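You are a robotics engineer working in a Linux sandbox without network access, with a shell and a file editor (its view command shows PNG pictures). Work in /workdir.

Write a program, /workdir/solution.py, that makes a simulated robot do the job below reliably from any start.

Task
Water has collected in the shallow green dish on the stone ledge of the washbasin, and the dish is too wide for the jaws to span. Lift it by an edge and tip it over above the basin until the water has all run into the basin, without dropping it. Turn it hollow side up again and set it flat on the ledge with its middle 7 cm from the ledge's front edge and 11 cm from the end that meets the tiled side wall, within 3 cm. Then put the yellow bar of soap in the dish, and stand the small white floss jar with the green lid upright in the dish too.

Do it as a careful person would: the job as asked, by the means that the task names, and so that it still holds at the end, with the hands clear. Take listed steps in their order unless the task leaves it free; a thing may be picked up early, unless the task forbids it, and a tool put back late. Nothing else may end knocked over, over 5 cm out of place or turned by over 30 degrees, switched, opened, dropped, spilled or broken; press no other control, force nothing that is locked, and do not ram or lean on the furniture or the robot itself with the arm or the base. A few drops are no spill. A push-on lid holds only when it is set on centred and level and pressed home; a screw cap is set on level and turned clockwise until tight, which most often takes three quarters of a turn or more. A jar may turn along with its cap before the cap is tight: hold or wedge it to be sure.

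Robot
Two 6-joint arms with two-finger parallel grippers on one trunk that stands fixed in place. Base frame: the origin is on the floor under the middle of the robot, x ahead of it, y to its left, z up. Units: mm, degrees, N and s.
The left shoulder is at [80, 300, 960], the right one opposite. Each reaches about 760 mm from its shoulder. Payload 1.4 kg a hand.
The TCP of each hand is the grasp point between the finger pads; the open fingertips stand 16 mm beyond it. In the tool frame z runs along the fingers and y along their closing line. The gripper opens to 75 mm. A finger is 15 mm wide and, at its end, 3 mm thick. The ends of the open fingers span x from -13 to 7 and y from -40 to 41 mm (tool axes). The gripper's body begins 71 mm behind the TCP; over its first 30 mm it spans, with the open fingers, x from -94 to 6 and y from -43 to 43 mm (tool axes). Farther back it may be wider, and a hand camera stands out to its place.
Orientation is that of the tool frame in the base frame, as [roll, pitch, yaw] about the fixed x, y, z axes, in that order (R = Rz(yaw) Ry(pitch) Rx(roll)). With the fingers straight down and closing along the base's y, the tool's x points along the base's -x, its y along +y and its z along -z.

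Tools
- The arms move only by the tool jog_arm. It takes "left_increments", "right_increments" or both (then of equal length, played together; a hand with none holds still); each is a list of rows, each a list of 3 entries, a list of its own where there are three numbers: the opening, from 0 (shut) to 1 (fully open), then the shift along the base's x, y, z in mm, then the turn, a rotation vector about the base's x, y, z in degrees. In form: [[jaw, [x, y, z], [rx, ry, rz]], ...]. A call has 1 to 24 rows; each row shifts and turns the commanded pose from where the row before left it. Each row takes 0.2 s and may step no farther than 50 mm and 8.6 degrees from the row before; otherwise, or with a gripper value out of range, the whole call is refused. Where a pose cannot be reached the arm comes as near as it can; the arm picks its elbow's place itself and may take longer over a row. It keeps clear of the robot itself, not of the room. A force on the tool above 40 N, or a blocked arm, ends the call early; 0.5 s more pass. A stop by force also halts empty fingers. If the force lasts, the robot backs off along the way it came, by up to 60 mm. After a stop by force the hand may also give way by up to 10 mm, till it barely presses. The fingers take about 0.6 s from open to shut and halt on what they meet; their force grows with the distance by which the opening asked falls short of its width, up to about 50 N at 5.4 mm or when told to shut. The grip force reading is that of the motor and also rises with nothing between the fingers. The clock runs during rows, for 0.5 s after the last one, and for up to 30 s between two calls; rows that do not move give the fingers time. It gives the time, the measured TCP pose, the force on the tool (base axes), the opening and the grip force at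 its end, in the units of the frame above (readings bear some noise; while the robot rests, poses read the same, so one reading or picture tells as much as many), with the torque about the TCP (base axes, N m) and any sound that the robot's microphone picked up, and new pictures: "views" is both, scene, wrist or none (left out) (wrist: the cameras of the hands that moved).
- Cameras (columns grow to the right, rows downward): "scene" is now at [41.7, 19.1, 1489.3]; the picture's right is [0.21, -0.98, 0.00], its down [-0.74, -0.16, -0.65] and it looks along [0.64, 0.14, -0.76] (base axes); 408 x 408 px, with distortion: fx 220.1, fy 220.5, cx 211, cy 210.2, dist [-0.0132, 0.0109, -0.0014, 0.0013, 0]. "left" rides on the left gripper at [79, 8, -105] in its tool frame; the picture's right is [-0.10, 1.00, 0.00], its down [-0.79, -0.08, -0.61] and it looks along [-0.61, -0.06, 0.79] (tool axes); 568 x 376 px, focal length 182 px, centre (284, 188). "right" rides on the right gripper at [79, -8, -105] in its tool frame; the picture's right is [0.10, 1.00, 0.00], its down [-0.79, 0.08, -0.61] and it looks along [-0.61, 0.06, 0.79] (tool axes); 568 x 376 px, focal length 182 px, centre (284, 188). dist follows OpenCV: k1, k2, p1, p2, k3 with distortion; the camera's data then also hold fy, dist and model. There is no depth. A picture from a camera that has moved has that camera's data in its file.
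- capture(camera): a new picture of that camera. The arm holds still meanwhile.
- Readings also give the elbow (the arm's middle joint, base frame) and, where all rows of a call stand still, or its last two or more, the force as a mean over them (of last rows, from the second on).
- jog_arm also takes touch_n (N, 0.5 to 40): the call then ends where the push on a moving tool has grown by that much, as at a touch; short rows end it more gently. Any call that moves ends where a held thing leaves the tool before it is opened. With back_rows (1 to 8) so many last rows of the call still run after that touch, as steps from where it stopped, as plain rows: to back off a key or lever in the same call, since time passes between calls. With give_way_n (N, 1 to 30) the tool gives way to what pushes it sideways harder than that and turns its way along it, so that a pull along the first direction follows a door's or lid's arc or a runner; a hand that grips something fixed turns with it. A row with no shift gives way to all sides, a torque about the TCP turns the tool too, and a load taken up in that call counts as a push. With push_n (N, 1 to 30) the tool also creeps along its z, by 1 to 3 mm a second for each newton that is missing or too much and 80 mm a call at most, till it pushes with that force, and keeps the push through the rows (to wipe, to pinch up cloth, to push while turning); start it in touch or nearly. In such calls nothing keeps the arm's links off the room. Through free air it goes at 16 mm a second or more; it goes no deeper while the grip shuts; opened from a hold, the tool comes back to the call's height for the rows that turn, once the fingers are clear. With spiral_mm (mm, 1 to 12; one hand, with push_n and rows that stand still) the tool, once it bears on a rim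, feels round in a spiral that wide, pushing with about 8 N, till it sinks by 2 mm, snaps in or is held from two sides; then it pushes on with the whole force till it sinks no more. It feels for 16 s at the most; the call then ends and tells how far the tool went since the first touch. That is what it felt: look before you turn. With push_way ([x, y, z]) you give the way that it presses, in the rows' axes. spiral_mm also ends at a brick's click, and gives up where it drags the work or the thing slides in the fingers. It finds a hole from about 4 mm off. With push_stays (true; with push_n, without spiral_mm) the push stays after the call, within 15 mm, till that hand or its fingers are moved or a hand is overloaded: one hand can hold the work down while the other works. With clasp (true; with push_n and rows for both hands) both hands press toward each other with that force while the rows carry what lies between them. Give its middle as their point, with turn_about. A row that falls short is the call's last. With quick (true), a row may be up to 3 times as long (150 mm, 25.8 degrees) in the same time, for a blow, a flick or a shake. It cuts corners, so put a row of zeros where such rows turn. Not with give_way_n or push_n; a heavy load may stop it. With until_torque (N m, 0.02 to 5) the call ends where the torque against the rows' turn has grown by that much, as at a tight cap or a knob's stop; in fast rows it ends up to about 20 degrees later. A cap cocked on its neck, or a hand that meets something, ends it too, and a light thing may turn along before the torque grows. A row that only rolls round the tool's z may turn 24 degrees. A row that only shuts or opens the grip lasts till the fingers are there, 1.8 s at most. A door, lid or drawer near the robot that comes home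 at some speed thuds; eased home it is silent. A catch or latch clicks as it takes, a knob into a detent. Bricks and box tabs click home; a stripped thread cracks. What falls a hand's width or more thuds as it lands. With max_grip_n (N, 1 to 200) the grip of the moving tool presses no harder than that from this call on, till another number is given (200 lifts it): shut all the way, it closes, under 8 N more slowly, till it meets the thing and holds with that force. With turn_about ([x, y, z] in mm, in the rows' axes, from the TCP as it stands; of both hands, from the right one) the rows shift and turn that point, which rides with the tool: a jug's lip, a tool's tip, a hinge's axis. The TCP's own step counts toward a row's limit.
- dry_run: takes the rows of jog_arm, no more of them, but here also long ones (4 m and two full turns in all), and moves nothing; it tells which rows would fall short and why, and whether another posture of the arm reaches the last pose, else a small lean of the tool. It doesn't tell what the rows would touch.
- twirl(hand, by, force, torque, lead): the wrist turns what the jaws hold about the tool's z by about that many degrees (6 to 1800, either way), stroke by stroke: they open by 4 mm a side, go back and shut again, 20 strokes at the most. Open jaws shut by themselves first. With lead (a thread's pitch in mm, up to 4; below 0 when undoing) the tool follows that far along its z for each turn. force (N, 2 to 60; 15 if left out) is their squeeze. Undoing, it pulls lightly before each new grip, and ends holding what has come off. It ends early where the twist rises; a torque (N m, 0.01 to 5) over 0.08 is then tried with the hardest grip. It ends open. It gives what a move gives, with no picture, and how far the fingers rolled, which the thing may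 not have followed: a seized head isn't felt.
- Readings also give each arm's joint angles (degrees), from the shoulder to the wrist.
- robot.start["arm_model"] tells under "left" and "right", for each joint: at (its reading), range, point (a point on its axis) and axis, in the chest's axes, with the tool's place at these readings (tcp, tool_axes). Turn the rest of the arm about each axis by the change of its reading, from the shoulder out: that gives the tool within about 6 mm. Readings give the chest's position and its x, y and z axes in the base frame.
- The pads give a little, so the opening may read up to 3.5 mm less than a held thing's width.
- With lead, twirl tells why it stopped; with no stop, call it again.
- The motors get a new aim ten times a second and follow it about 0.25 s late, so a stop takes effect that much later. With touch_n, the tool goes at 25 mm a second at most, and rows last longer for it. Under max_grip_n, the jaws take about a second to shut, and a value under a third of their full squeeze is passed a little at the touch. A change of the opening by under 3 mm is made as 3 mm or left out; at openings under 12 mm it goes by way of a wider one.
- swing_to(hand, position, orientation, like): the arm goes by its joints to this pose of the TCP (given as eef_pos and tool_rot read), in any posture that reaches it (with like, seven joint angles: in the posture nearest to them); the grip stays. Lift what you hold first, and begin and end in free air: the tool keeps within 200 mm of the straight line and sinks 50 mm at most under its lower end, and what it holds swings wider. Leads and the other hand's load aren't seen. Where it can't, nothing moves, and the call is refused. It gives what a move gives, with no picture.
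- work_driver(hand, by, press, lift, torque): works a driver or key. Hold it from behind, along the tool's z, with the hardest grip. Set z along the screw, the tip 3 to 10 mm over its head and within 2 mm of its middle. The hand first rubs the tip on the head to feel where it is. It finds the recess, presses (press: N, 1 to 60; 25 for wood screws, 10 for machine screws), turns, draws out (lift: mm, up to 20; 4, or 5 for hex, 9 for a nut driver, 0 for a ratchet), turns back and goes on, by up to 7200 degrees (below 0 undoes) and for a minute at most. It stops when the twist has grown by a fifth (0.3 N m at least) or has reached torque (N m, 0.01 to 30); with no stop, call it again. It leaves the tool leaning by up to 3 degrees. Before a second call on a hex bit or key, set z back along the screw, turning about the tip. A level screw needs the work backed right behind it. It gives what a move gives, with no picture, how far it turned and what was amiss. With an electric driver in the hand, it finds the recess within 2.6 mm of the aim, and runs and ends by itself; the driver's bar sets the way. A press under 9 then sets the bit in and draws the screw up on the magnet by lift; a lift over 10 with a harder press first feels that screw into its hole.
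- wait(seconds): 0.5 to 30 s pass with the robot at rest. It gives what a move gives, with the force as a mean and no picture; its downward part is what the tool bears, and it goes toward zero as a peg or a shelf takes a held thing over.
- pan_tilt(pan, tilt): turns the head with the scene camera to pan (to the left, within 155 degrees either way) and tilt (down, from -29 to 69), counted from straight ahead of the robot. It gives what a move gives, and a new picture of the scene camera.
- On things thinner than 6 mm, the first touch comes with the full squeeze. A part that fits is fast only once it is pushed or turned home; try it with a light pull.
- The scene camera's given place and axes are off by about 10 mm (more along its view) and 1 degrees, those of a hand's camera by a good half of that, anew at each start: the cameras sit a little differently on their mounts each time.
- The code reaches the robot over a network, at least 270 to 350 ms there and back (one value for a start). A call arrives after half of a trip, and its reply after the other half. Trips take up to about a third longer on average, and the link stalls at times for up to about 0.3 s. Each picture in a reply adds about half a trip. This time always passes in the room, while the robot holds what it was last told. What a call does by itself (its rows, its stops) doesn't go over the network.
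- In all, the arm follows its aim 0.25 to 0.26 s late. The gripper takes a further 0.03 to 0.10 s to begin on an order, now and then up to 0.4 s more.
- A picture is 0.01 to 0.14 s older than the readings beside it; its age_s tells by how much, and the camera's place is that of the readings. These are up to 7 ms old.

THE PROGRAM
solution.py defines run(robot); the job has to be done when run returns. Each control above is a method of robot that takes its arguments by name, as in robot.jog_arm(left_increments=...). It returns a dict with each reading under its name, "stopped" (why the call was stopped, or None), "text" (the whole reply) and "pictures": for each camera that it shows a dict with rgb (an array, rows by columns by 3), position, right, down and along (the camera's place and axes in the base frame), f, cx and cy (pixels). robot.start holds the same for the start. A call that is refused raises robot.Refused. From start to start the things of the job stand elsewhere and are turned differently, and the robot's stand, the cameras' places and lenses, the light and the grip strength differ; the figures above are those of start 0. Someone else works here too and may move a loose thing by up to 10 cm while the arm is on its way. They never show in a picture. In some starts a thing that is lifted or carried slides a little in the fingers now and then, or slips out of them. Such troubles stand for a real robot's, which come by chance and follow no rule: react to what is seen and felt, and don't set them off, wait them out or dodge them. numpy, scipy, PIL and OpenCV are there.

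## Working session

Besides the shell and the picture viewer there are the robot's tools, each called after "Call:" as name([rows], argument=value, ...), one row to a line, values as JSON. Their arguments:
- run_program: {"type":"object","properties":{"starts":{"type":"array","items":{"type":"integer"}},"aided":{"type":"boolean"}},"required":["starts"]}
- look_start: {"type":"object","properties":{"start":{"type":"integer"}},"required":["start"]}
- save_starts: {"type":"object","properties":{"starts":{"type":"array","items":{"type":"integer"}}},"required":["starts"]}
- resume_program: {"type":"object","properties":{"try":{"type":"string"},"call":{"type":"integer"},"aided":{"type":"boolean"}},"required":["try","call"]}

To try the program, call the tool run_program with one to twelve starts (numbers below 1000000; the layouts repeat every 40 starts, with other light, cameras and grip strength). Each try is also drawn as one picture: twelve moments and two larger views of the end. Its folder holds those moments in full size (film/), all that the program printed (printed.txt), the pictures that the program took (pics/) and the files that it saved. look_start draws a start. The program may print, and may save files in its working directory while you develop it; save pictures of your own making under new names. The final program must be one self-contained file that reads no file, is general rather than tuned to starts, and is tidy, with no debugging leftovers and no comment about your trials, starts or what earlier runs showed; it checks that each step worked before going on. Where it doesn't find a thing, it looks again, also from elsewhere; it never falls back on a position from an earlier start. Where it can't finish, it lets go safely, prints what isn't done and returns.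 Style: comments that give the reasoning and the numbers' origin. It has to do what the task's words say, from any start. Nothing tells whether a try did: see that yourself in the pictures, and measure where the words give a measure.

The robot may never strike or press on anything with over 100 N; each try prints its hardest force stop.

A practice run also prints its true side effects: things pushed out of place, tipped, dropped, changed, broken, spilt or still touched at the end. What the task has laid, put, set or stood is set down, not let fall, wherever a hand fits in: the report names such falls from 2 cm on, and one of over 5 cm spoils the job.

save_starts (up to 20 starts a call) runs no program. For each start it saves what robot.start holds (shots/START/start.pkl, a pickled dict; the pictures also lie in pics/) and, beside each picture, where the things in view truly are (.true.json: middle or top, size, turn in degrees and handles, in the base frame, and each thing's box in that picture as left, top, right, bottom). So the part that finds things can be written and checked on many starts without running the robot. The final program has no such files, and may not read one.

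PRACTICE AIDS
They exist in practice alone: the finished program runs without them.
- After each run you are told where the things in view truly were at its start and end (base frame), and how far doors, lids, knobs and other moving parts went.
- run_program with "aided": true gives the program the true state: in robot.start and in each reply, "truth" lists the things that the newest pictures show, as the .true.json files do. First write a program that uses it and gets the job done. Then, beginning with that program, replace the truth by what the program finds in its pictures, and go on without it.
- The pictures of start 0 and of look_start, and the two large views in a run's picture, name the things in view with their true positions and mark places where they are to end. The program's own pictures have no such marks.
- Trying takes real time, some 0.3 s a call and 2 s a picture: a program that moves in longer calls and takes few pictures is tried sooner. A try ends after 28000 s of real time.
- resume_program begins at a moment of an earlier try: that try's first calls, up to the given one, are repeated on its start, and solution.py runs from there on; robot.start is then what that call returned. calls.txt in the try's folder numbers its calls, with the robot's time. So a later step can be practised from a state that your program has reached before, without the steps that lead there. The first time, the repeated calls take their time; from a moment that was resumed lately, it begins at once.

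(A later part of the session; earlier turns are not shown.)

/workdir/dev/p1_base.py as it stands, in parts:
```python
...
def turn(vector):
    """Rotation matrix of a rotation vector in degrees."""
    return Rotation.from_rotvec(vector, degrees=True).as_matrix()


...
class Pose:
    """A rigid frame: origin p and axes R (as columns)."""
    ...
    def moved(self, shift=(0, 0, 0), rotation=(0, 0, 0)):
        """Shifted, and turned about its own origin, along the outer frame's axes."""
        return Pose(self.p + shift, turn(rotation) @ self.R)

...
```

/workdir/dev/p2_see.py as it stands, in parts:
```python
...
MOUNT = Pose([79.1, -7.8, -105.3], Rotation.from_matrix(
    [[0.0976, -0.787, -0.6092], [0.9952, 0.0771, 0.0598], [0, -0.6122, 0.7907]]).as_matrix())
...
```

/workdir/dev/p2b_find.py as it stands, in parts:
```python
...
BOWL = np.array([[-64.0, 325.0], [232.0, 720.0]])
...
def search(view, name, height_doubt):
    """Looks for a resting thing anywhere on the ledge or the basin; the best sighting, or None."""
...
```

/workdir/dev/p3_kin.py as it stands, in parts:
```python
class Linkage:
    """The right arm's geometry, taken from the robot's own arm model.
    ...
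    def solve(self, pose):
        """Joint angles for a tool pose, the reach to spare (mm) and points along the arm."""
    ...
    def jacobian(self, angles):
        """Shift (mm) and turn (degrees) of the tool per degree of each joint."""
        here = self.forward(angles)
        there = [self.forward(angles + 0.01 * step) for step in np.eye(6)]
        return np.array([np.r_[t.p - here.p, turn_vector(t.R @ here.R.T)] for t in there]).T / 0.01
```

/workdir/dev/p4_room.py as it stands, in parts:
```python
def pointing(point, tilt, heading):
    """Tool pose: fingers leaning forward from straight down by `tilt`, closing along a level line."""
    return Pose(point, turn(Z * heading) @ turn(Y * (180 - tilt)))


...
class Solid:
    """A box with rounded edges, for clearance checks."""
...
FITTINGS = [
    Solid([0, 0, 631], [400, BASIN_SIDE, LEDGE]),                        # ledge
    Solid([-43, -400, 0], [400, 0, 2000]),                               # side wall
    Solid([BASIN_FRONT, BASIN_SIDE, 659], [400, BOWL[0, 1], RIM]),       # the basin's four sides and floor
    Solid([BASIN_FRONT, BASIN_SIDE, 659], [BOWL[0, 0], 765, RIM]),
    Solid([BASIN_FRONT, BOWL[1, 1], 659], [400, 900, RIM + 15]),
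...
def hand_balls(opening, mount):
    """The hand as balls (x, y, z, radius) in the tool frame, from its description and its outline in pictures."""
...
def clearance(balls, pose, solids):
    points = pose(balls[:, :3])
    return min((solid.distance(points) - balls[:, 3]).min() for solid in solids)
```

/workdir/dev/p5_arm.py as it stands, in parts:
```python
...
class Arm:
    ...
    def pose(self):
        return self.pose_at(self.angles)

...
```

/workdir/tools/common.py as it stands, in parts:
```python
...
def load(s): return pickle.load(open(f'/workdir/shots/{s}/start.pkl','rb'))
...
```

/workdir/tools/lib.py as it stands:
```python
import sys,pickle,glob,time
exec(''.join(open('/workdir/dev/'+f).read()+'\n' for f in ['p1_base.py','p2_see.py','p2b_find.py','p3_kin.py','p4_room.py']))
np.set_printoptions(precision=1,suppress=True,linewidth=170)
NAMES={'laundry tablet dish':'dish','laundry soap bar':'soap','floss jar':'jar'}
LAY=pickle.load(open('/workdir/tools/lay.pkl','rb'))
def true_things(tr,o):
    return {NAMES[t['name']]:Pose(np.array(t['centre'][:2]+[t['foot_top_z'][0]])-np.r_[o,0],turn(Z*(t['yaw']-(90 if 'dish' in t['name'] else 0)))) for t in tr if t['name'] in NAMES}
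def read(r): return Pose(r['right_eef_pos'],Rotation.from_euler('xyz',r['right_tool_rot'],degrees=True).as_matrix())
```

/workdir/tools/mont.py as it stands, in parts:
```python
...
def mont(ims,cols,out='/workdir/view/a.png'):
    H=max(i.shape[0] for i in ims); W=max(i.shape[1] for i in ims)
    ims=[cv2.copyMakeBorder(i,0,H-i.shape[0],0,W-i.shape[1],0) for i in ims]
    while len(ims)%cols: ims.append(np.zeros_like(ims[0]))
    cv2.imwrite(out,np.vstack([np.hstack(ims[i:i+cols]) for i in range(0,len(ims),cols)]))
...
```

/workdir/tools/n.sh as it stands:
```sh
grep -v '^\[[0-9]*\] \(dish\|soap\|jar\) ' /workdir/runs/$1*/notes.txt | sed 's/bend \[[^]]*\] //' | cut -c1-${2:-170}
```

Call:
resume_program(try="009_start46", call=39, aided=true)

```text
start 46: the program ran to its end; ended at 81 s after 15 calls; force stops 0; side effects: pod dish is still touched; picture: runs/015_start46/film.png
truly, at the start (base frame, mm): laundry tablet dish middle [673.0, -68.0, 760.0], turned 90.0 degrees; wash basin middle [713.0, 293.0, 615.0], turned 0.0 degrees; vanity ledge top [750.0, -90.0, 748.0], turned 0.0 degrees; laundry soap bar middle [601.0, 74.0, 813.0], turned -6.0 degrees; floss jar middle [488.0, 126.0, 818.0], turned -90.0 degrees; basin tap lever middle [826.0, 293.0, 898.0], turned to -0.0 degrees (shut 0.0, open 28.0); toothbrush middle [802.0, 415.0, 809.0], turned 92.0 degrees
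truly, at the end (base frame, mm): laundry tablet dish middle [603.0, -88.0, 875.0], turned 91.0 degrees; wash basin middle [713.0, 293.0, 615.0], turned 0.0 degrees; vanity ledge top [750.0, -90.0, 748.0], turned 0.0 degrees; laundry soap bar middle [601.0, 74.0, 813.0], turned -6.0 degrees; floss jar middle [488.0, 126.0, 818.0], turned -90.0 degrees; hand wash pump middle [882.0, 0.0, 908.0], slid to -0.0 (shut 0.0, open 13.0); hand wash pump bottle middle [889.0, 0.0, 814.0], turned -90.0 degrees; basin plug middle [860.0, 123.0, 810.0], turned 0.0 degrees; rinsing cup middle [889.0, -85.0, 798.0], turned 0.0 degrees; soap bar middle [889.0, -175.0, 761.0], turned 10.0 degrees; basin tap lever middle [826.0, 293.0, 898.0], turned to -0.0 degrees (shut 0.0, open 28.0)
truly, parts that move: basin tap lever turns from 0 (shut) to 28 (open) degrees: -0 at the start, -0 to -0 on the way, -0 at the end; hand wash pump slides from 0 (shut) to 13 (open) mm: -0 at the start, -0 to -0 on the way, -0 at the end
(0, 0, 0) (0, 0, 0) 1 63.4 [627.0, -15.1, 870.1] [31.2, 71.2, 0.0, 24.9, 45.4, 112.1, 18.3] [([628.0, -92.0, 866.0], 1)]
(0, 0, -0.2) (0, 0, 0) 1 64.6 [625.4, -16.4, 869.1] [31.1, 70.7, 0.0, 26.0, 45.3, 112.1, 18.3] [([626.0, -93.0, 867.0], 1)]
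(0, 0, -1) (0, 0, 0) 1 65.8 [626.0, -16.2, 870.8] [31.1, 70.2, 0.0, 26.7, 44.7, 112.1, 18.3] [([626.0, -93.0, 867.0], 1)]
(0, 0, 1.2) (0, 0, 0) 1 67.0 [625.7, -16.0, 871.1] [31.2, 70.0, 0.0, 27.1, 44.5, 112.1, 18.3] [([626.0, -93.0, 867.0], 1)]
(0, 0, -5) (0, 0, 0) 1 68.2 [625.4, -16.4, 868.4] [31.2, 68.9, 0.0, 29.9, 42.5, 112.1, 18.3] [([627.0, -93.0, 865.0], 1)]
(0, 0, 5) (0, 0, 0) 1 69.4 [628.1, -14.9, 876.8] [31.1, 70.3, 0.0, 25.4, 45.0, 112.1, 18.3] [([630.0, -90.0, 875.0], 0)]
(0, 0, 0) (0, 1.7, 0) 1 70.6 [624.6, -17.2, 875.7] [31.1, 74.1, 0.0, 17.3, 51.1, 111.9, 18.3] [([634.0, -88.0, 888.0], 1)]
(0, 0, 0) (0, -1.7, 0) 1 71.8 [626.9, -15.7, 882.9] [31.2, 66.0, 0.0, 33.1, 40.4, 112.4, 18.2] [([613.0, -102.0, 865.0], 1)]
(-1.2, 2.9, -5.7) (0, 1.7, 0.8) 1 73.0 [621.6, -16.9, 865.0] [31.2, 70.3, 0.0, 27.3, 45.3, 111.6, 18.1] [([623.0, -94.0, 862.0], 3)]
(1.2, -2.9, 5.7) (0, -1.7, -0.8) 1 74.1 [627.3, -15.9, 882.1] [31.2, 65.6, 0.0, 34.5, 39.1, 112.5, 18.0] [([621.0, -96.0, 864.0], 1)]
(0, 0, 0) (0, 0, 0) 1 75.3 [624.4, -17.0, 880.9] [31.3, 65.2, 0.0, 35.0, 39.7, 112.5, 18.0] [([627.0, -92.0, 878.0], 0)]
(-5, 0, 0) (0, 0, 0) 6 77.5 [596.6, -15.7, 873.3] [32.9, 56.5, 0.0, 53.0, 31.6, 113.3, 19.0] [([602.0, -90.0, 871.0], 1)]
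(0, 0, 0) (0, 0, 0) 1 78.7 [596.5, -15.7, 873.1] [32.9, 56.5, 0.0, 53.0, 31.6, 113.3, 18.9] [([602.0, -90.0, 871.0], 1)]
(-1.2, 2.9, -5.7) (0, 1.7, 0.8) 1 79.9 [596.2, -13.1, 880.3] [32.9, 57.0, 0.0, 50.3, 34.2, 112.5, 19.0] [([602.0, -87.0, 878.0], 1)]
(1.2, -2.9, 5.7) (0, -1.7, -0.8) 1 81.1 [597.4, -14.1, 877.9] [32.9, 56.6, 0.0, 51.9, 32.3, 113.4, 19.2] [([603.0, -88.0, 875.0], 0)]
```

```bash
cd /workdir/tools; cat > t_sp.py <<'E'
from lib import *
for run in sorted(glob.glob(f'/workdir/runs/{sys.argv[1]}*')):
    log=pickle.load(open(run+'/log.pkl','rb')); L=Linkage(log[0][2]); cmd=read(log[0][2]); q=L.solve(cmd)[0]
    ph={}; phase='free'; w=75
    for i,(n,k,r) in enumerate(log):
        for j,s,ww in (k or {}).get('right_increments',[]):
            cmd=cmd.moved(s,ww); q1,sp,_=L.solve(cmd); d=np.abs(q1-q)[1:3].max(); q=q1
            a=ph.setdefault(phase,[999,0,0,0]); 
            if sp<a[0]: a[0]=sp; a[1]=i
            if d>a[2]: a[2]=d; a[3]=i
        if 'right_gripper_width' in r:
            w=r['right_gripper_width']; phase='free' if r['right_grip_force']<20 or w<1 else 'dish' if w<10 else 'jar' if w<40 else 'soap'
    print(run[-11:],{p:f'{a[0]:.0f}@{a[1]} dq{a[2]:.0f}@{a[3]}' for p,a in ph.items()})
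print(L.zero,L.upper,L.fore,L.link,L.cross,L.points[1])
E
python t_sp.py '00[89]'; for s in 50 53; do sh n.sh 009_start$s 200 | tail -n 14; done
```

```text
008_start19 {'free': '8@13 dq9@4', 'dish': '3@18 dq9@18', 'soap': '19@55 dq8@55', 'jar': '24@72 dq4@77'}
008_start28 {'free': '9@65 dq9@4', 'dish': '4@23 dq8@23', 'soap': '15@56 dq8@56', 'jar': '22@75 dq3@75'}
008_start38 {'free': '16@67 dq9@4', 'dish': '4@43 dq5@54', 'soap': '18@73 dq8@75', 'jar': '23@93 dq4@95'}
/008_start9 {'free': '8@46 dq9@4', 'dish': '18@23 dq4@34', 'soap': '9@52 dq9@54', 'jar': '40@71 dq4@76'}
009_start41 {'free': '10@75 dq9@18', 'dish': '1@30 dq8@30', 'soap': '19@65 dq6@65', 'jar': '3@85 dq12@88'}
009_start42 {'free': '14@56 dq9@4', 'dish': '30@44 dq4@44', 'soap': '13@62 dq8@64', 'jar': '44@81 dq4@86'}
009_start43 {'free': '12@47 dq9@4', 'dish': '17@23 dq4@34', 'soap': '12@55 dq6@55', 'jar': '67@73 dq2@71'}
009_start44 {'free': '10@10 dq9@4', 'dish': '1@23 dq8@23', 'soap': '12@53 dq7@55', 'jar': '21@71 dq4@73'}
009_start46 {'free': '11@67 dq9@4', 'dish': '-1@40 dq12@40'}
009_start47 {'free': '15@10 dq9@4', 'dish': '55@43 dq3@51', 'soap': '15@75 dq5@75', 'jar': '65@93 dq4@96'}
009_start48 {'free': '14@47 dq9@4', 'dish': '6@23 dq5@23', 'soap': '14@55 dq7@55', 'jar': '42@71 dq3@76'}
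009_start50 {'free': '9@47 dq10@47', 'dish': '1@18 dq11@18', 'soap': '14@55 dq6@55', 'jar': '62@73 dq6@76'}
009_start52 {'free': '13@10 dq9@4', 'dish': '5@19 dq11@19', 'soap': '17@56 dq6@56', 'jar': '79@72 dq2@72'}
009_start53 {'free': '8@12 dq9@4', 'dish': '3@18 dq9@18', 'soap': '15@53 dq6@55', 'jar': '58@73 dq3@75'}
009_start54 {'free': '3@12 dq9@4', 'dish': '-4@17 dq14@15', 'soap': '16@50 dq6@52', 'jar': '24@68 dq9@70'}
009_start56 {'free': '4@12 dq9@4', 'dish': '-3@18 dq12@18', 'soap': '12@52 dq7@54', 'jar': '39@71 dq4@73'}
[  0.   -0.   13.8 -13.7  90.    0. ] 264.05185096870645 252.2273974016304 73.99506438027778 [ -44.    -0.  -166.3] [  80.  -300.2  960. ]
[64] travel None 15 25.43
[66] look [-52.5 300.9 861.9] {dish: ([ 73.  108.8 747.8] -0.31 0.88), soap: ([ 72.8 137.8 751.6] -1.15 1.00), jar: ([-52.6 299.9 800.1] 0.02 1.00)}
[68] off [-0.3 -0.  -0.3] 0.41
[69] look [-52.6 299.9 823.1] {jar: ([-52.3 299.1 800. ] 0.01 0.98)}
[69] miss [-0.3  0.7  0.4]
[70] grip 31.00
[72] hold jar [ 0.9 -1.5 -0.3] [-0.4 -0.2 -0. ] 0.40 31.00
[72] travel 0 15 16.65
[74] look [ 70.9  75.5 810.8] {dish: ([ 75.  108.9 748.1] -0.48 0.74)}
[75] hold jar [26.   4.5 -9.2] [1.  2.4 0. ] 0.81 31.00
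[80] down [ 1.6 -1.6 -7.9]
[82] travel None 5.13 8.14
[84] room [ 1. -1.  0.] 0.48
[84] look [-29.7 150.7 903.7] {dish: ([ 74.7 109.4 748. ] -0.28 0.89), soap: ([ 75.7 138.7 750.6] -1.08 1.00), jar: ([ 59.1  63.  742.3] -0.82 0.92)}
[66] travel None 15 22.94
[68] look [-86.7 379.5 864.2] {dish: ([ 72.9 109.7 749.3] -0.86 0.60), soap: ([ 82.7 141.3 752.3] 0.93 0.66), jar: ([-87.4 378.7 800.3] -0.03 1.00)}
[70] off [ 0.8  0.2 -0.2] -0.34
[71] look [-88.3 378.7 822.2] {jar: ([-88.5 378.8 800.3] -0.03 0.81)}
[71] miss [ 0.2 -0.1 -0.9]
[72] grip 31.10
[74] hold jar [ 31.5   0.1 -10. ] [-0.4  1.3  0. ] 0.67 31.10
[74] travel 0 1.89 2.83
[76] look [ 37.8  75.9 821.6] {dish: ([ 78.7 107.1 747.4] -0.35 0.81)}
[77] hold jar [28.9  1.1 -9.2] [-0.2  1.1  0. ] 0.72 31.10
[83] down [ 4.4 -0.5 -7.4]
[85] travel None 6.44 9.48
[87] room [0. 2. 0.] 0.47
[87] look [-28.5 148.  906.4] {dish: ([ 78.7 108.4 747.8] -0.35 0.91), soap: ([ 84.  140.6 749.7] 0.00 0.97), jar: ([ 60.3  67.8 746.1] -0.18 0.74)}
```

```bash
cd /workdir/tools; cat > t_mv.py <<'E'
from lib import *
import re
print(LAY[0].keys())
for run in sorted(glob.glob(f'/workdir/runs/{sys.argv[1]}*')):
    s=int(run.split('start')[1]); lay=LAY[s%40]; txt=open(run+'/notes.txt').read().split('\n')
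    first={}; out={}; holds=[]; gripped=0
    for l in txt:
        if ' look ' in l:
            for n,p,y in re.findall(r'(dish|soap|jar): \(\[([^\]]*)\] (\S+)',l.split('{')[1]):
                out.setdefault(n,[]).append((int(l[1:l.index(']')]),np.array(p.split(),float)))
        if ' hold ' in l:
            m=re.search(r'hold (\w+) \[([^\]]*)\] \[([^\]]*)\] (\S+)',l); p=np.array(m[2].split(),float); r=np.array(m[3].split(),float)
            if np.linalg.norm(p)>4.5 or np.linalg.norm(r)>5: holds.append(f"{l[:l.index(']')+1]}{m[1]}{p}{r}{m[4]}")
    jumps=[f'{n}@{b[0]}{(b[1]-a[1]).round()}' for n,v in out.items() for a,b in zip(v,v[1:]) if np.linalg.norm(b[1]-a[1])>14 and (abs(b[1][2]-a[1][2])<30) and (n!='dish' or np.linalg.norm(b[1][:2]-[73,110])>12)]
    print(s,{n:(v[1 if len(v)>1 else 0][1][:2]-lay['things'][n].p[:2]).round() if 'things' in lay else v[0][1].round() for n,v in out.items()},jumps,*holds)
E
python t_mv.py '00[89]' 2>&1 | sed 's/array//g' | cut -c1-330; cat lay.py | head -30
```

```text
dict_keys(['o', 'dish', 'soap', 'jar'])
19 {'dish': ([146.,  80., 749.]), 'soap': ([131., 304., 800.]), 'jar': ([-72., 358., 795.])} [] [54]soap[10.9 -0.3  0.3][-0.2 -1.1 -0.1]0.67 [57]soap[ 8.6 -0.3 -0. ][-0.2 -0.8 -0. ]0.37 [76]jar[ 0.  -0.9 -3. ][0.6 8.8 0. ]0.66
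28 {'dish': ([109., 105., 748.]), 'soap': ([ 90., 304., 799.]), 'jar': ([-40., 306., 800.])} [] [55]soap[17.3 -0.8  0.2][-0.4  0.1  0. ]0.69 [58]soap[17.1 -0.6  0.1][0.3 0.4 0. ]0.62 [74]jar[ 0.5 -2.8 -2. ][ 0.   6.2 -0. ]0.63 [77]jar[ 0.4 -2.3 -2. ][ 0.3  6.  -0. ]0.52
38 {'dish': ([114., 179., 749.]), 'soap': ([140., 305., 797.]), 'jar': ([252., 220., 766.])} ['dish@19[-36.  -0.   0.]', 'dish@29[ -2. -42.   0.]', 'jar@7[ 24.   9. -14.]', 'jar@31[-47.  -5.   5.]'] [94]jar[ 0.2 -3.3 -2.5][-0.4  7.5  0. ]0.61 [97]jar[ 0.  -3.8 -2.5][-0.5  7.7  0. ]0.51
9 {'dish': ([ 47.,  99., 749.]), 'soap': ([166., 307., 798.]), 'jar': ([-12., 316., 796.])} [] [53]soap[19.9 -0.5  4.7][ 0.9 -3.3  0.2]0.39 [56]soap[23.  -0.6  1.6][  1.6   4.9 -12.5]0.35 [72]jar[ 0.4 -3.6 -1.6][-0.8  5.3  0. ]0.50 [75]jar[ 0.2 -2.7 -1.9][0.5 6.1 0. ]0.57
41 {'dish': ([111.,  97., 751.]), 'soap': ([ 74., 304., 800.]), 'jar': ([-44., 310., 797.])} ['dish@19[-30.  -4.  -0.]'] [64]soap[ 8.2 -0.2  0.1][ 0.   0.2 -0.1]0.84 [67]soap[ 8.5 -0.4 -0. ][ 0.1  0.3 -0. ]0.84 [87]jar[16.   3.3 -6.5][0.3 4.9 0. ]0.87
42 {'dish': ([ 69., 179., 748.]), 'soap': ([124., 311., 800.]), 'jar': ([ -7., 317., 799.])} ['dish@19[ -1. -48.  -0.]'] [85]jar[ 0.1 -1.  -3. ][1.  8.2 0. ]0.62
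43 {'dish': ([ 55.,  90., 751.]), 'soap': ([ 74., 309., 796.]), 'jar': ([-42., 316., 794.])} [] [72]jar[ 0.5 -1.7 -2. ][0.5 5.2 0. ]0.66 [75]jar[ 0.2 -0.8 -1.9][0.8 5.2 0. ]0.62
44 {'dish': ([114., 141., 749.]), 'soap': ([ 75., 307., 798.]), 'jar': ([ -0., 317., 799.])} [] [75]jar[ 0.3 -0.5 -1.5][ 0.5  5.5 -0. ]0.70
46 {'dish': ([112., 162., 748.]), 'soap': ([ 39., 303., 801.]), 'jar': ([-71., 357., 799.])} ['dish@19[-35.   1.   0.]', 'dish@29[ -5. -20.  -0.]']
47 {'dish': ([158., 180., 748.]), 'soap': ([ 70., 306., 800.]), 'jar': ([-67., 313., 799.])} ['dish@19[-78.  -6.  -0.]', 'dish@29[ -4. -40.   0.]'] [95]jar[ 0.  -0.4 -3.6][ 0.2  9.3 -0. ]0.70
48 {'dish': ([115.,  85., 748.]), 'soap': ([ 72., 304., 799.]), 'jar': ([-40., 297., 799.])} []
50 {'dish': ([165., 106., 749.]), 'soap': ([ 72., 305., 800.]), 'jar': ([-50., 299., 798.])} [] [54]soap[-0.5 -2.2  0.3][-0.3  0.1 -5. ]0.82 [75]jar[26.   4.5 -9.2][1.  2.4 0. ]0.81
52 {'dish': ([145.,  96., 750.]), 'soap': ([ 70., 300., 799.]), 'jar': ([-55., 308., 800.])} [] [73]jar[ 0.6 -1.9 -1.9][ 0.3  5.9 -0. ]0.59 [76]jar[ 0.6 -1.5 -2. ][0.6 5.9 0. ]0.51
53 {'dish': ([171., 120., 748.]), 'soap': ([ 71., 308., 800.]), 'jar': ([-86., 380., 800.])} [] [74]jar[ 31.5   0.1 -10. ][-0.4  1.3  0. ]0.67 [77]jar[28.9  1.1 -9.2][-0.2  1.1  0. ]0.72
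54 {'dish': ([134., 122., 749.]), 'soap': ([ 73., 305., 799.]), 'jar': ([-71., 362., 798.])} [] [69]jar[33.   4.  -8.5][-0.9 24.6  0. ]0.78 [73]jar[ 0.1  0.4 -1.9][-1.   5.5 -0. ]0.25
56 {'dish': ([144., 149., 749.]), 'soap': ([111., 307., 799.]), 'jar': ([-86., 401., 797.])} ['soap@83[-9. 10.  3.]'] [72]jar[ 0.5 -0.7 -2.2][-0.   6.5  0. ]0.53 [76]jar[ 0.1 -0.6 -2.2][0.5 6.5 0. ]0.56
from common import *
L={}
for s in range(40):
    T=truth(s); o=np.array(T['wash basin']['centre'][:2])-[153,523]
    g=lambda n:(np.array(T[n]['centre'][:2])-o,T[n]['yaw']) if n in T else (np.array([np.nan]*2),0)
    d,sp,j=g('laundry tablet dish'),g('laundry soap bar'),g('floss jar')
    L[s]=dict(o=o,dish=d,soap=sp,jar=j)
    r=lambda p:np.linalg.norm(p+o-[60,-300])
    print(f"{s:2d} o {o[0]:.0f},{o[1]:.0f} dish {d[0][0]:4.0f} {d[0][1]:4.0f} rF {r(d[0]-[50,0]):.0f} rL {r(d[0]+[-20,80]):.0f}| soap {sp[0][0]:4.0f} {sp[0][1]:4.0f} {sp[1]:4.0f} r {r(sp[0]):.0f}| jar {j[0][0]:4.0f} {j[0][1]:4.0f} r {r(j[0]):.0f}")
pickle.dump(L,open('lay.pkl','wb'))
```

```bash
cd /workdir/tools; cat > crop.py <<'E'
import sys,pickle,cv2,numpy as np,glob
from mont import mont
ims=[]
for a in sys.argv[3:]:
    run,i=a.split(':'); i=int(i); d=glob.glob(f'/workdir/runs/{run}')[0]
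    log=pickle.load(open(d+'/log.pkl','rb')); draw=pickle.load(open(d+'/draw.pkl','rb'))
    im=log[i][2]['pictures']['right']['rgb'][:,:,::-1]
    dd=[x for x in draw if x[0]==i][-1]; c=dd[2].mean(0).astype(int); S=int(sys.argv[2]); w=190//S
    x0,y0=max(0,c[0]-w),max(0,c[1]-w*3//4)
    im=(255*(im[y0:y0+w*3//2,x0:x0+2*w]/255)**0.6).astype(np.uint8)
    im=cv2.resize(im,None,fx=S,fy=S,interpolation=cv2.INTER_CUBIC)
    cv2.polylines(im,[np.int32((dd[2]-[x0,y0]+.5)*S)],True,(255,0,255),1,cv2.LINE_AA)
    im=np.ascontiguousarray(im[::-1,::-1]); cv2.putText(im,f'{a[4:]} {dd[3]:.2f}',(4,18),0,.6,(0,0,255),2); ims.append(im)
mont(ims,int(sys.argv[1]))
E
python crop.py 4 3 009_start50:72 009_start50:75 009_start53:74 009_start54:69 009_start41:87 009_start47:95 009_start48:72 008_start38:94 008_start9:53 008_start9:56 008_start19:57 008_start28:55
```

```text
(no output)
```

View /workdir/view/a.png

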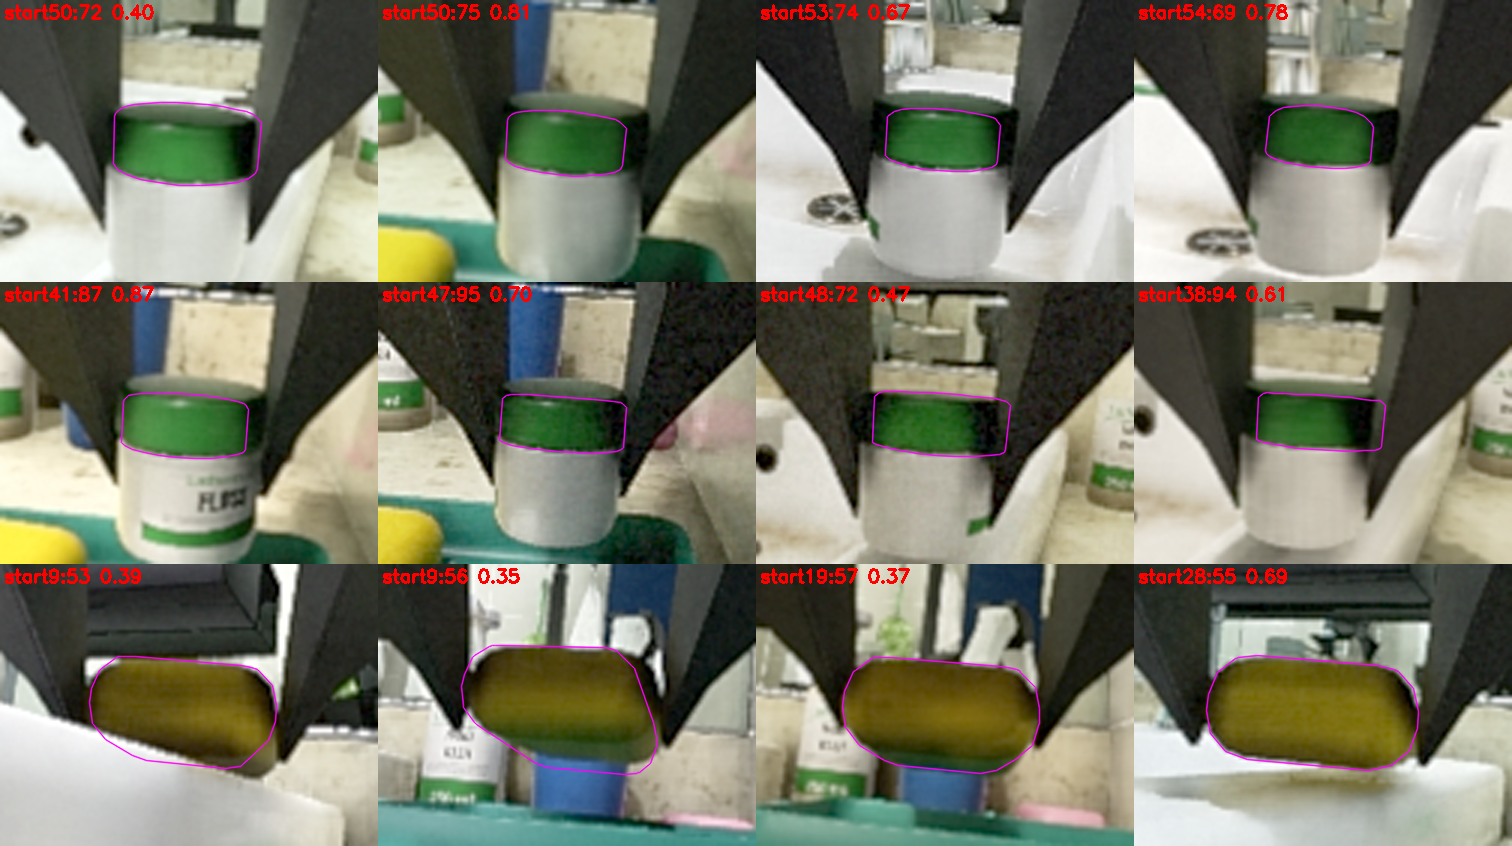

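```bash
cd /workdir/tools; cat > t_ik.py <<'E'
from lib import *
D=[]
for run in sorted(glob.glob('/workdir/runs/00[6-9]*')):
    log=pickle.load(open(run+'/log.pkl','rb')); L=Linkage(log[0][2]); cmd=read(log[0][2]); qs=[L.solve(cmd)[0]]
    for i,(n,k,r) in enumerate(log):
        rows=(k or {}).get('right_increments',[])
        for j,s,ww in rows: cmd=cmd.moved(s,ww); qs.append(L.solve(cmd)[0])
        if rows:
            w=r['right_gripper_width']; ph=0 if r['right_grip_force']<20 or w<1 else 1 if w<10 else 3 if w<40 else 2
            qc,sp,_=L.solve(cmd); q,sp2,_=L.solve(read(r))
            D.append(np.r_[ph,sp,sp2,qc-q,qc[2]-qs[-len(rows)-1][2]])
D=np.array(D)
for ph in (0,1):
  print('phase',ph)
  for lo,hi in ((-10,5),(5,10),(10,15),(15,20),(20,25),(25,30),(30,40),(40,60),(60,100),(100,300)):
    m=(D[:,0]==ph)&(D[:,1]>=lo)&(D[:,1]<hi)
    if m.sum(): print(lo,hi,m.sum(),'short by',np.percentile(D[m,2]-D[m,1],[5,50,95]),'elbow err',np.percentile(D[m,5],[5,50,95]),'shoulder+elbow/2',np.percentile(D[m,4]+D[m,5]*.49,[5,50,95]),'pitch',np.percentile(D[m,4]+D[m,5]+D[m,6],[5,50,95]))
E
python t_ik.py
```

```text
phase 0
-10 5 1 short by [0.5 0.5 0.5] elbow err [-0.9 -0.9 -0.9] shoulder+elbow/2 [0. 0. 0.] pitch [0.1 0.1 0.1]
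5 10 16 short by [-1.2  0.   2.4] elbow err [-2.9 -0.1  1.6] shoulder+elbow/2 [0.3 0.5 0.7] pitch [0.2 0.4 1.1]
10 15 43 short by [-1.9  0.1  3.2] elbow err [-2.9 -0.2  2. ] shoulder+elbow/2 [-0.8  0.6  1.1] pitch [-1.2  0.4  1.5]
15 20 67 short by [-1.3  0.1  2. ] elbow err [-1.7 -0.1  1.2] shoulder+elbow/2 [-0.9  0.7  1.1] pitch [-0.9  0.3  1.5]
20 25 47 short by [-1.4  0.1  3.6] elbow err [-2.7 -0.1  1.1] shoulder+elbow/2 [-1.1  0.6  1.1] pitch [-1.2  0.4  1.6]
25 30 37 short by [-1.1  0.3  2.3] elbow err [-1.5 -0.2  0.8] shoulder+elbow/2 [-1.   0.6  1.2] pitch [-1.1  0.5  1.3]
30 40 36 short by [-1.3  0.5  3.1] elbow err [-1.8 -0.3  0.8] shoulder+elbow/2 [-1.3  0.4  1. ] pitch [-1.1  0.1  1.1]
40 60 117 short by [-1.   0.6  2.6] elbow err [-1.4 -0.3  0.5] shoulder+elbow/2 [-1.4  0.4  1.1] pitch [-1.2  0.2  1. ]
60 100 192 short by [-1.8  0.1  2.9] elbow err [-1.2 -0.1  0.8] shoulder+elbow/2 [-1.4 -0.5  1.1] pitch [-1.4 -0.3  1.1]
100 300 61 short by [-1.9  0.4  3.1] elbow err [-1.  -0.1  0.6] shoulder+elbow/2 [-1.3  0.2  1.3] pitch [-1.3  0.1  1. ]
phase 1
-10 5 7 short by [-0.8 -0.4  2.5] elbow err [-3.5  0.9  1.8] shoulder+elbow/2 [-2.1 -0.2  0.2] pitch [-3.4 -1.   0.2]
5 10 35 short by [-1.   0.3  2.9] elbow err [-3.6 -0.4  1.3] shoulder+elbow/2 [-1.8 -1.   0.4] pitch [-3.1 -1.7  0.2]
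10 15 20 short by [-1.4 -0.1  1.5] elbow err [-1.6  0.1  1.5] shoulder+elbow/2 [-1.6 -0.1  0.8] pitch [-2.1 -1.3  1.2]
15 20 23 short by [-0.7  0.3  2. ] elbow err [-1.6 -0.2  0.6] shoulder+elbow/2 [-1.8 -1.3  0.6] pitch [-3.  -2.1  1.1]
20 25 18 short by [-1.   0.1  1.5] elbow err [-1.1 -0.   0.8] shoulder+elbow/2 [-1.9 -0.5  0.7] pitch [-3.  -1.4  0.5]
25 30 23 short by [-1.5 -0.2  2.1] elbow err [-1.4  0.1  1. ] shoulder+elbow/2 [-1.7  0.1  0.8] pitch [-2.9 -1.   0. ]
30 40 35 short by [-2.6  0.   2.5] elbow err [-1.5 -0.   1.6] shoulder+elbow/2 [-1.9  0.   0.8] pitch [-2.6 -1.3  0.1]
40 60 116 short by [-1.3  0.2  2.4] elbow err [-1.3 -0.1  0.7] shoulder+elbow/2 [-1.8  0.4  1. ] pitch [-2.6 -0.8  0.5]
60 100 118 short by [-1.8  0.1  3.6] elbow err [-1.6 -0.   0.7] shoulder+elbow/2 [-1.7  0.4  1.1] pitch [-2.5 -0.7  1.1]
100 300 18 short by [-0.7 -0.4  1.9] elbow err [-0.7  0.1  0.3] shoulder+elbow/2 [-1.4  0.6  1.2] pitch [-2.3 -0.7  0.5]
```

```bash
cd /workdir/tools; cat t_pour.py; cat > t_load.py <<'E'
from lib import *
LAG=np.array([0.17, 0.81, 0.38, 0.23, 0.26, 0.25]); SAG=np.array([0, -0.14, 0.05, -0.13, 0.04, 0])
D=[]
for run in sorted(glob.glob('/workdir/runs/00[6-9]*')):
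    log=pickle.load(open(run+'/log.pkl','rb')); L=Linkage(log[0][2]); cmd=read(log[0][2]); qp=L.solve(cmd)[0]; poured=False; o=np.r_[LAY[int(run.split('start')[1])%40]['o'],0]
    for i,(n,k,r) in enumerate(log):
        if n=='wait': poured=True
        rows=(k or {}).get('right_increments',[]); qs=[]
        for j,s,ww in rows: cmd=cmd.moved(s,ww); qs.append(L.solve(cmd)[0])
        if rows:
            w=r['right_gripper_width']; ph=0 if r['right_grip_force']<20 or w<1 else (2 if poured else 1) if w<10 else 4 if w<40 else 3
            qc,sp,_=L.solve(cmd); p=read(r); q=L.solve(p)[0]
            if len(rows)>=6 and sp>15 and p.p[2]>790:
                mv=qs[-1]-qs[-5]; way=np.sign(mv)*(np.abs(mv)>0.8)
                com=p([0,0,0]) if ph not in (1,2) else p([0,-78,10])
                J=L.jacobian(q); Jz=J[2]+np.radians(np.cross(J[3:].T,com-p.p))[:,2]
                if ph!=1 or p.R[2,1]<0.1: D.append((ph,way,qc-q,Jz))
ph,way,e,Jz=(np.array(x) for x in zip(*D))
print(np.bincount(ph))
def res(x):
    m=np.r_[0,1,x[18:21]]
    return ((e-way*x[:6]-x[6:12]-m[ph][:,None]*Jz*x[12:18])*(way!=0)).ravel()
r=least_squares(lambda x:np.r_[res(x),1e-3*x],np.r_[LAG,SAG,np.ones(6)*.1,.3,.6,.3],loss='soft_l1',f_scale=.2)
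np.set_printoptions(precision=3); print(r.x[:6],r.x[6:12],r.x[12:18],r.x[18:],sep='\n')
R=res(r.x).reshape(-1,6)
for p in range(5): print(p,[round(R[(ph==p)&(way[:,j]!=0),j].std(),2) for j in range(6)],np.median(Jz[ph==p],axis=0))
E
python t_load.py
```

```text
from lib import *
K=Linkage(pickle.load(open('/workdir/shots/0/start.pkl','rb')))
def marg(pose,o):
    q,s,_=K.solve(pose.moved(np.r_[o,0])); return min(s,2*np.minimum(q-K.range[:,0],K.range[:,1]-q).min()),q
lip=np.array([-45,-76,25.]); hb=hand_balls(3,MOUNT)
db=np.array(list(itertools.product(np.linspace(-55,55,9),np.linspace(-80,80,13),(0,25),[0])))
solids=FITTINGS+[Solid([-101,278,800],[230,340,836]),Solid([-104,278,800],[-55,450,836])]
tips=[0,15,30,60,90,115]
for H,B in (([85,78,66,35,0,-18],[35,35,35,30,15,0]),([85,78,66,38,8,-15],[35,35,35,32,18,0])):
 for tilt,off in ((37,0),(43,0),(49,-20)):
  held=pointing([off,78.5,21],tilt,0)
  for o in ([560,-330],[560,-230],[610,-280],[610,-230]):
    for depth in range(85,30,-5):
        M=[];Zs=[];Q=[]
        for tip in range(0,116,5):
            h,b=np.interp(tip,tips,H),np.interp(tip,tips,B); R=turn(Z*h)@turn(tip*turn(-Z*b)@X)
            sh=np.clip((tip-40)/70,0,1); place=np.r_[BOWL[0]+(1-sh)*(depth+np.array([0,10]))+sh*np.array([80,120]),max(805,868-2*tip)]
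            p=Pose(place-R@lip,R)
            for _ in range(8): p=p.moved(Z*max(0,20-min(clearance(hb,p@held,solids),clearance(db,p,solids))))
            m,q=marg(p@held,o); M.append(m); Zs.append(p(lip)[2]); Q.append(q)
            if m<7: break
        if len(M)>21: break
    print(tilt,off,o,depth,len(M),np.array(M[::3]+M[-1:]).round(),np.array(Zs[::3]).round())
print(np.array(Q[::3]).round())
[272  47  76  19  30]
[0.186 0.841 0.4   0.377 0.328 0.304]
[-0.025 -0.112 -0.074 -0.029  0.003 -0.039]
[-0.     0.037  0.058  0.354  0.384  0.316]
[0.511 0.771 0.214]
0 [np.float64(0.12), np.float64(0.42), np.float64(0.78), np.float64(0.72), np.float64(0.17), np.float64(0.18)] [ 0.    -9.319 -6.068 -1.81   0.205 -0.   ]
1 [np.float64(0.0), np.float64(0.36), np.float64(0.75), np.float64(0.58), np.float64(0.27), np.float64(0.19)] [  0.    -10.169  -6.915  -2.643   0.862  -0.996]
2 [np.float64(0.09), np.float64(0.34), np.float64(0.67), np.float64(0.75), np.float64(0.21), np.float64(0.24)] [  0.    -10.142  -6.408  -2.273   1.275  -0.969]
3 [np.float64(0.13), np.float64(0.31), np.float64(0.63), np.float64(0.77), np.float64(0.2), np.float64(0.0)] [ 0.    -9.972 -6.433 -2.73   0.394  0.004]
4 [np.float64(0.19), np.float64(0.29), np.float64(0.62), np.float64(0.82), np.float64(0.32), np.float64(0.31)] [ 0.    -9.787 -6.256 -2.28   0.244  0.005]
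```

```bash
cd /workdir/tools; cat >> t_load.py <<'E'
np.set_printoptions(precision=1)
runs=np.array(RUN); ok=(way[:,1]!=0)&(way[:,2]!=0)
dz=(R*Jz).sum(1)
full=(e-way*r.x[:6]-r.x[6:12]-np.r_[0,1,r.x[18:21]][ph][:,None]*Jz*r.x[12:18]); dz=(full*Jz).sum(1)
for u in np.unique(runs):
    m=(runs==u)&ok; up=m&(way[:,1]<0); dn=m&(way[:,1]>0)
    print(u[-11:],m.sum(),'up',dz[up].mean().round(1),dz[up].std().round(1),'down',dz[dn].mean().round(1),dz[dn].std().round(1),'elbow',full[m,2].mean().round(1),full[m,2].std().round(1))
E
sed -i 's/D.append((ph,way,qc-q,Jz))/D.append((ph,way,qc-q,Jz)); RUN.append(run)/; s/^D=\[\]/D=[];RUN=[]/' t_load.py; python t_load.py | tail -n 21; grep -h ' off ' ../runs/00[89]*/notes.txt | awk '{print $NF}' | sort -n | tr '\n' ' '; echo; grep -h ' down ' ../runs/00[89]*/notes.txt | tr -d '[]' | awk '{print $NF}' | sort -n | tr '\n' ' '
```

```text
/006_start0 23 up 1.2 1.8 down -0.0 1.7 elbow 0.1 0.5
007_start11 22 up 0.9 1.6 down -1.1 1.6 elbow 0.1 0.4
007_start15 21 up -0.9 1.2 down -0.2 1.6 elbow 0.3 0.4
/007_start5 19 up -0.5 2.0 down -0.1 1.6 elbow -0.0 0.5
/007_start9 11 up -0.6 1.5 down 0.5 1.1 elbow -0.3 0.4
008_start19 17 up 1.1 1.5 down -0.3 2.0 elbow -0.2 0.6
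008_start28 16 up 0.1 3.5 down -0.1 1.7 elbow -0.2 0.6
008_start38 23 up -0.1 1.6 down -1.2 1.6 elbow 0.1 0.3
/008_start9 17 up -0.3 2.6 down -0.1 1.4 elbow 0.1 0.4
009_start41 18 up 0.5 2.2 down -0.9 2.7 elbow 0.1 0.9
009_start42 21 up -1.0 1.6 down -0.5 1.8 elbow 0.3 0.4
009_start43 16 up 1.1 1.3 down 1.0 1.2 elbow -0.1 0.4
009_start44 16 up 0.6 1.8 down -0.1 1.0 elbow 0.2 0.6
009_start46 11 up -0.9 1.7 down 0.7 1.1 elbow 0.0 0.7
009_start47 23 up -0.2 1.3 down -0.4 1.6 elbow 0.0 0.4
009_start48 17 up 1.0 1.8 down 0.3 1.5 elbow 0.1 0.5
009_start50 16 up 0.7 0.9 down 0.2 0.7 elbow -0.1 0.3
009_start52 18 up -1.0 1.1 down -0.0 1.6 elbow 0.2 0.5
009_start53 18 up -0.9 2.7 down -0.0 1.7 elbow -0.1 0.6
009_start54 15 up -1.6 1.9 down -1.4 1.7 elbow -2.0 1.4
009_start56 15 up -1.5 1.7 down -0.3 2.1 elbow -1.3 0.7
-6.57 -6.14 -4.80 -4.57 -4.38 -4.14 -3.71 -3.22 -3.04 -2.90 -2.85 -2.77 -2.59 -2.50 -2.48 -2.47 -2.39 -2.28 -2.23 -2.11 -2.02 -2.01 -1.91 -1.80 -1.77 -1.72 -1.70 -1.42 -1.40 -1.40 -1.34 -1.27 -1.02 -1.01 -1.01 -0.99 -0.75 -0.64 -0.39 -0.34 -0.15 0.29 0.32 0.41 0.67 0.75 0.87 1.01 1.05 1.27 1.79 1.83 1.86 1.89 
-8.5 -7.9 -7.4 -2.5 -1.7 -0.8 -0.7 -0.6 -0.5 -0.5 -0.5 -0.4 -0.4 -0.4 -0.4 -0.4 -0.3 -0.2 -0.2 -0.1 -0. -0. 0.1 0.2 0.3 0.4 0.5 0.7 0.7 0.7 0.7 0.8 0.8 0.8 0.8 0.9 1. 1.4 2.4 2.6 2.7 2.8 3.5 4.4 4.4 15. 
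```

```bash
cd /workdir/tools; grep ' pour ' ../runs/00[6-9]*/notes.txt | awk '{print substr($1,13,10),$3,$4}' | sed 's/\/n[a-z]*//' | uniq | tr '\n' ';'; echo; python -c "
from lib import *
import collections
print(collections.Counter(tuple(l['o']) for l in LAY.values()))
print([(s,tuple(l['o']),l['dish'][0],l['soap'][0],l['jar'][0]) for s,l in LAY.items() if l['o'][0]>600])" | sed 's/np.float64//g; s/array//g'; cat > t_pour2.py <<'E'
from lib import *
K=Linkage(pickle.load(open('/workdir/shots/0/start.pkl','rb')))
def marg(pose,o):
    q,s,_=K.solve(pose.moved(np.r_[o,0])); return s,np.minimum(q-K.range[:,0],K.range[:,1]-q).min(),q
lip=np.array([-45,-76,25.]); hb=hand_balls(3,MOUNT)
db=np.array(list(itertools.product(np.linspace(-55,55,9),np.linspace(-80,80,13),(0,25),[0])))
solids=FITTINGS+[Solid([-101,278,800],[230,340,836]),Solid([-104,278,800],[-55,450,836])]
tips=[0,15,30,60,90,115]
for H,B in (([85,78,66,38,8,-15],[35,35,35,32,18,0]),([95,88,72,38,8,-15],[35,35,35,32,18,0]),([70,66,58,35,8,-15],[35,35,35,32,18,0])):
 for tilt,off in ((41,-10),(47,-10),(53,-10),(47,-25)):
  held=pointing([off,78.5,21],tilt,0)
  for o,depth in (([560,-230],60),([610,-280],50),([610,-230],50)):
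        M=[];Zs=[];Q=[];JL=[]
        for tip in (0,10,20,30,45,60,90,115):
            h,b=np.interp(tip,tips,H),np.interp(tip,tips,B); R=turn(Z*h)@turn(tip*turn(-Z*b)@X)
            sh=np.clip((tip-40)/70,0,1); place=np.r_[BOWL[0]+(1-sh)*(depth+np.array([0,10]))+sh*np.array([80,120]),max(805,868-2*tip)]
            p=Pose(place-R@lip,R)
            for _ in range(8): p=p.moved(Z*max(0,20-min(clearance(hb,p@held,solids),clearance(db,p,solids))))
            m,jl,q=marg(p@held,o); M.append(m); JL.append(jl)
        print(H[0],tilt,off,o,depth,np.array(M).round(),round(min(JL)),np.argmin(JL))
print(K.range.T)
E
python t_pour2.py
```

```text
start0 85 22;start11 75 21;start15 80 23;start5 85 21;start9 85 21;start19 80 24;start28 70 24;start38 75 24;start9 85 24;start41 70 24;start42 85 24;start43 85 24;start44 85 24;start46 65 24;start47 85 24;start48 70 24;start50 85 24;start52 85 24;start53 85 24;start54 85 24;start56 85 24;
Counter({((560.0), (-280.0)): 18, ((560.0), (-230.0)): 11, ((610.0), (-280.0)): 5, ((560.0), (-330.0)): 5, ((610.0), (-330.0)): 1})
[(1, ((610.0), (-280.0)), ([112., 100.]), ([ 70., 305.]), ([-50., 309.])), (11, ((610.0), (-280.0)), ([160., 141.]), ([ 70., 305.]), ([-84., 302.])), (23, ((610.0), (-280.0)), ([ 95., 120.]), ([ 70., 305.]), ([ -9., 296.])), (29, ((610.0), (-330.0)), ([103., 191.]), ([ 70., 305.]), ([-63., 309.])), (31, ((610.0), (-280.0)), ([ 70., 160.]), ([ 70., 305.]), ([-83., 317.])), (35, ((610.0), (-280.0)), ([113., 173.]), ([ 70., 305.]), ([-80., 345.]))]
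85 41 -10 [560, -230] 60 [ 9.  6.  8. 17. 35. 53. 65. 60.] 13 7
85 41 -10 [610, -280] 50 [24. 18. 18. 25. 41. 57. 61. 47.] 11 7
85 41 -10 [610, -230] 50 [ -9. -14. -13.  -6.  10.  26.  31.  21.] 12 0
85 47 -10 [560, -230] 60 [31. 29. 31. 39. 52. 62. 66. 64.] 13 7
85 47 -10 [610, -280] 50 [44. 40. 41. 48. 60. 68. 65. 54.] 11 7
85 47 -10 [610, -230] 50 [11.  8. 10. 17. 28. 36. 33. 26.] 13 7
85 53 -10 [560, -230] 60 [51. 51. 53. 59. 66. 69. 64. 66.] 14 7
85 53 -10 [610, -280] 50 [64. 61. 63. 69. 75. 77. 65. 57.] 11 7
85 53 -10 [610, -230] 50 [31. 29. 32. 37. 43. 44. 33. 28.] 13 7
85 47 -25 [560, -230] 60 [43. 41. 45. 54. 66. 75. 73. 73.] 14 7
85 47 -25 [610, -280] 50 [55. 51. 53. 62. 74. 82. 74. 64.] 12 7
85 47 -25 [610, -230] 50 [22. 20. 23. 31. 43. 49. 42. 35.] 13 7
95 41 -10 [560, -230] 60 [20. 12. 10. 18. 35. 53. 65. 60.] 13 7
95 41 -10 [610, -280] 50 [30. 18. 15. 23. 41. 57. 61. 47.] 11 7
95 41 -10 [610, -230] 50 [ -1. -11. -13.  -6.  10.  26.  31.  21.] 12 0
95 47 -10 [560, -230] 60 [39. 33. 34. 41. 53. 62. 66. 64.] 13 7
95 47 -10 [610, -280] 50 [47. 38. 39. 47. 60. 68. 65. 54.] 11 7
95 47 -10 [610, -230] 50 [17.  9. 10. 18. 29. 36. 33. 26.] 13 7
95 53 -10 [560, -230] 60 [57. 54. 56. 62. 67. 69. 64. 66.] 14 7
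95 53 -10 [610, -280] 50 [63. 58. 61. 69. 76. 77. 65. 57.] 11 7
95 53 -10 [610, -230] 50 [34. 30. 32. 39. 44. 44. 33. 28.] 13 7
95 47 -25 [560, -230] 60 [48. 43. 46. 55. 67. 75. 73. 73.] 14 7
95 47 -25 [610, -280] 50 [54. 46. 49. 60. 74. 82. 74. 64.] 12 7
95 47 -25 [610, -230] 50 [25. 19. 21. 31. 43. 49. 42. 35.] 13 7
70 41 -10 [560, -230] 60 [-18. -11.  -1.  12.  33.  52.  65.  60.] 12 0
70 41 -10 [610, -280] 50 [ 2.  6. 12. 23. 41. 57. 61. 47.] 11 7
70 41 -10 [610, -230] 50 [-34. -29. -21.  -9.   9.  25.  31.  21.] 12 0
70 47 -10 [560, -230] 60 [ 6. 13. 22. 33. 49. 61. 66. 64.] 13 7
70 47 -10 [610, -280] 50 [25. 29. 35. 45. 58. 68. 65. 54.] 11 7
70 47 -10 [610, -230] 50 [-11.  -6.   2.  12.  25.  35.  33.  26.] 12 0
70 53 -10 [560, -230] 60 [28. 34. 42. 51. 61. 66. 64. 66.] 14 7
70 53 -10 [610, -280] 50 [47. 51. 57. 65. 73. 75. 65. 57.] 11 7
70 53 -10 [610, -230] 50 [11. 16. 23. 31. 39. 42. 33. 28.] 13 7
70 47 -25 [560, -230] 60 [20. 27. 36. 48. 63. 73. 73. 73.] 14 7
70 47 -25 [610, -280] 50 [39. 43. 49. 60. 73. 81. 74. 64.] 12 7
70 47 -25 [610, -230] 50 [ 3.  8. 16. 27. 40. 47. 42. 35.] 13 7
[[-148.  -88.    2.  -88.    2. -118.]
 [ 173.  118.  175.   88.  178.  118.]]
```

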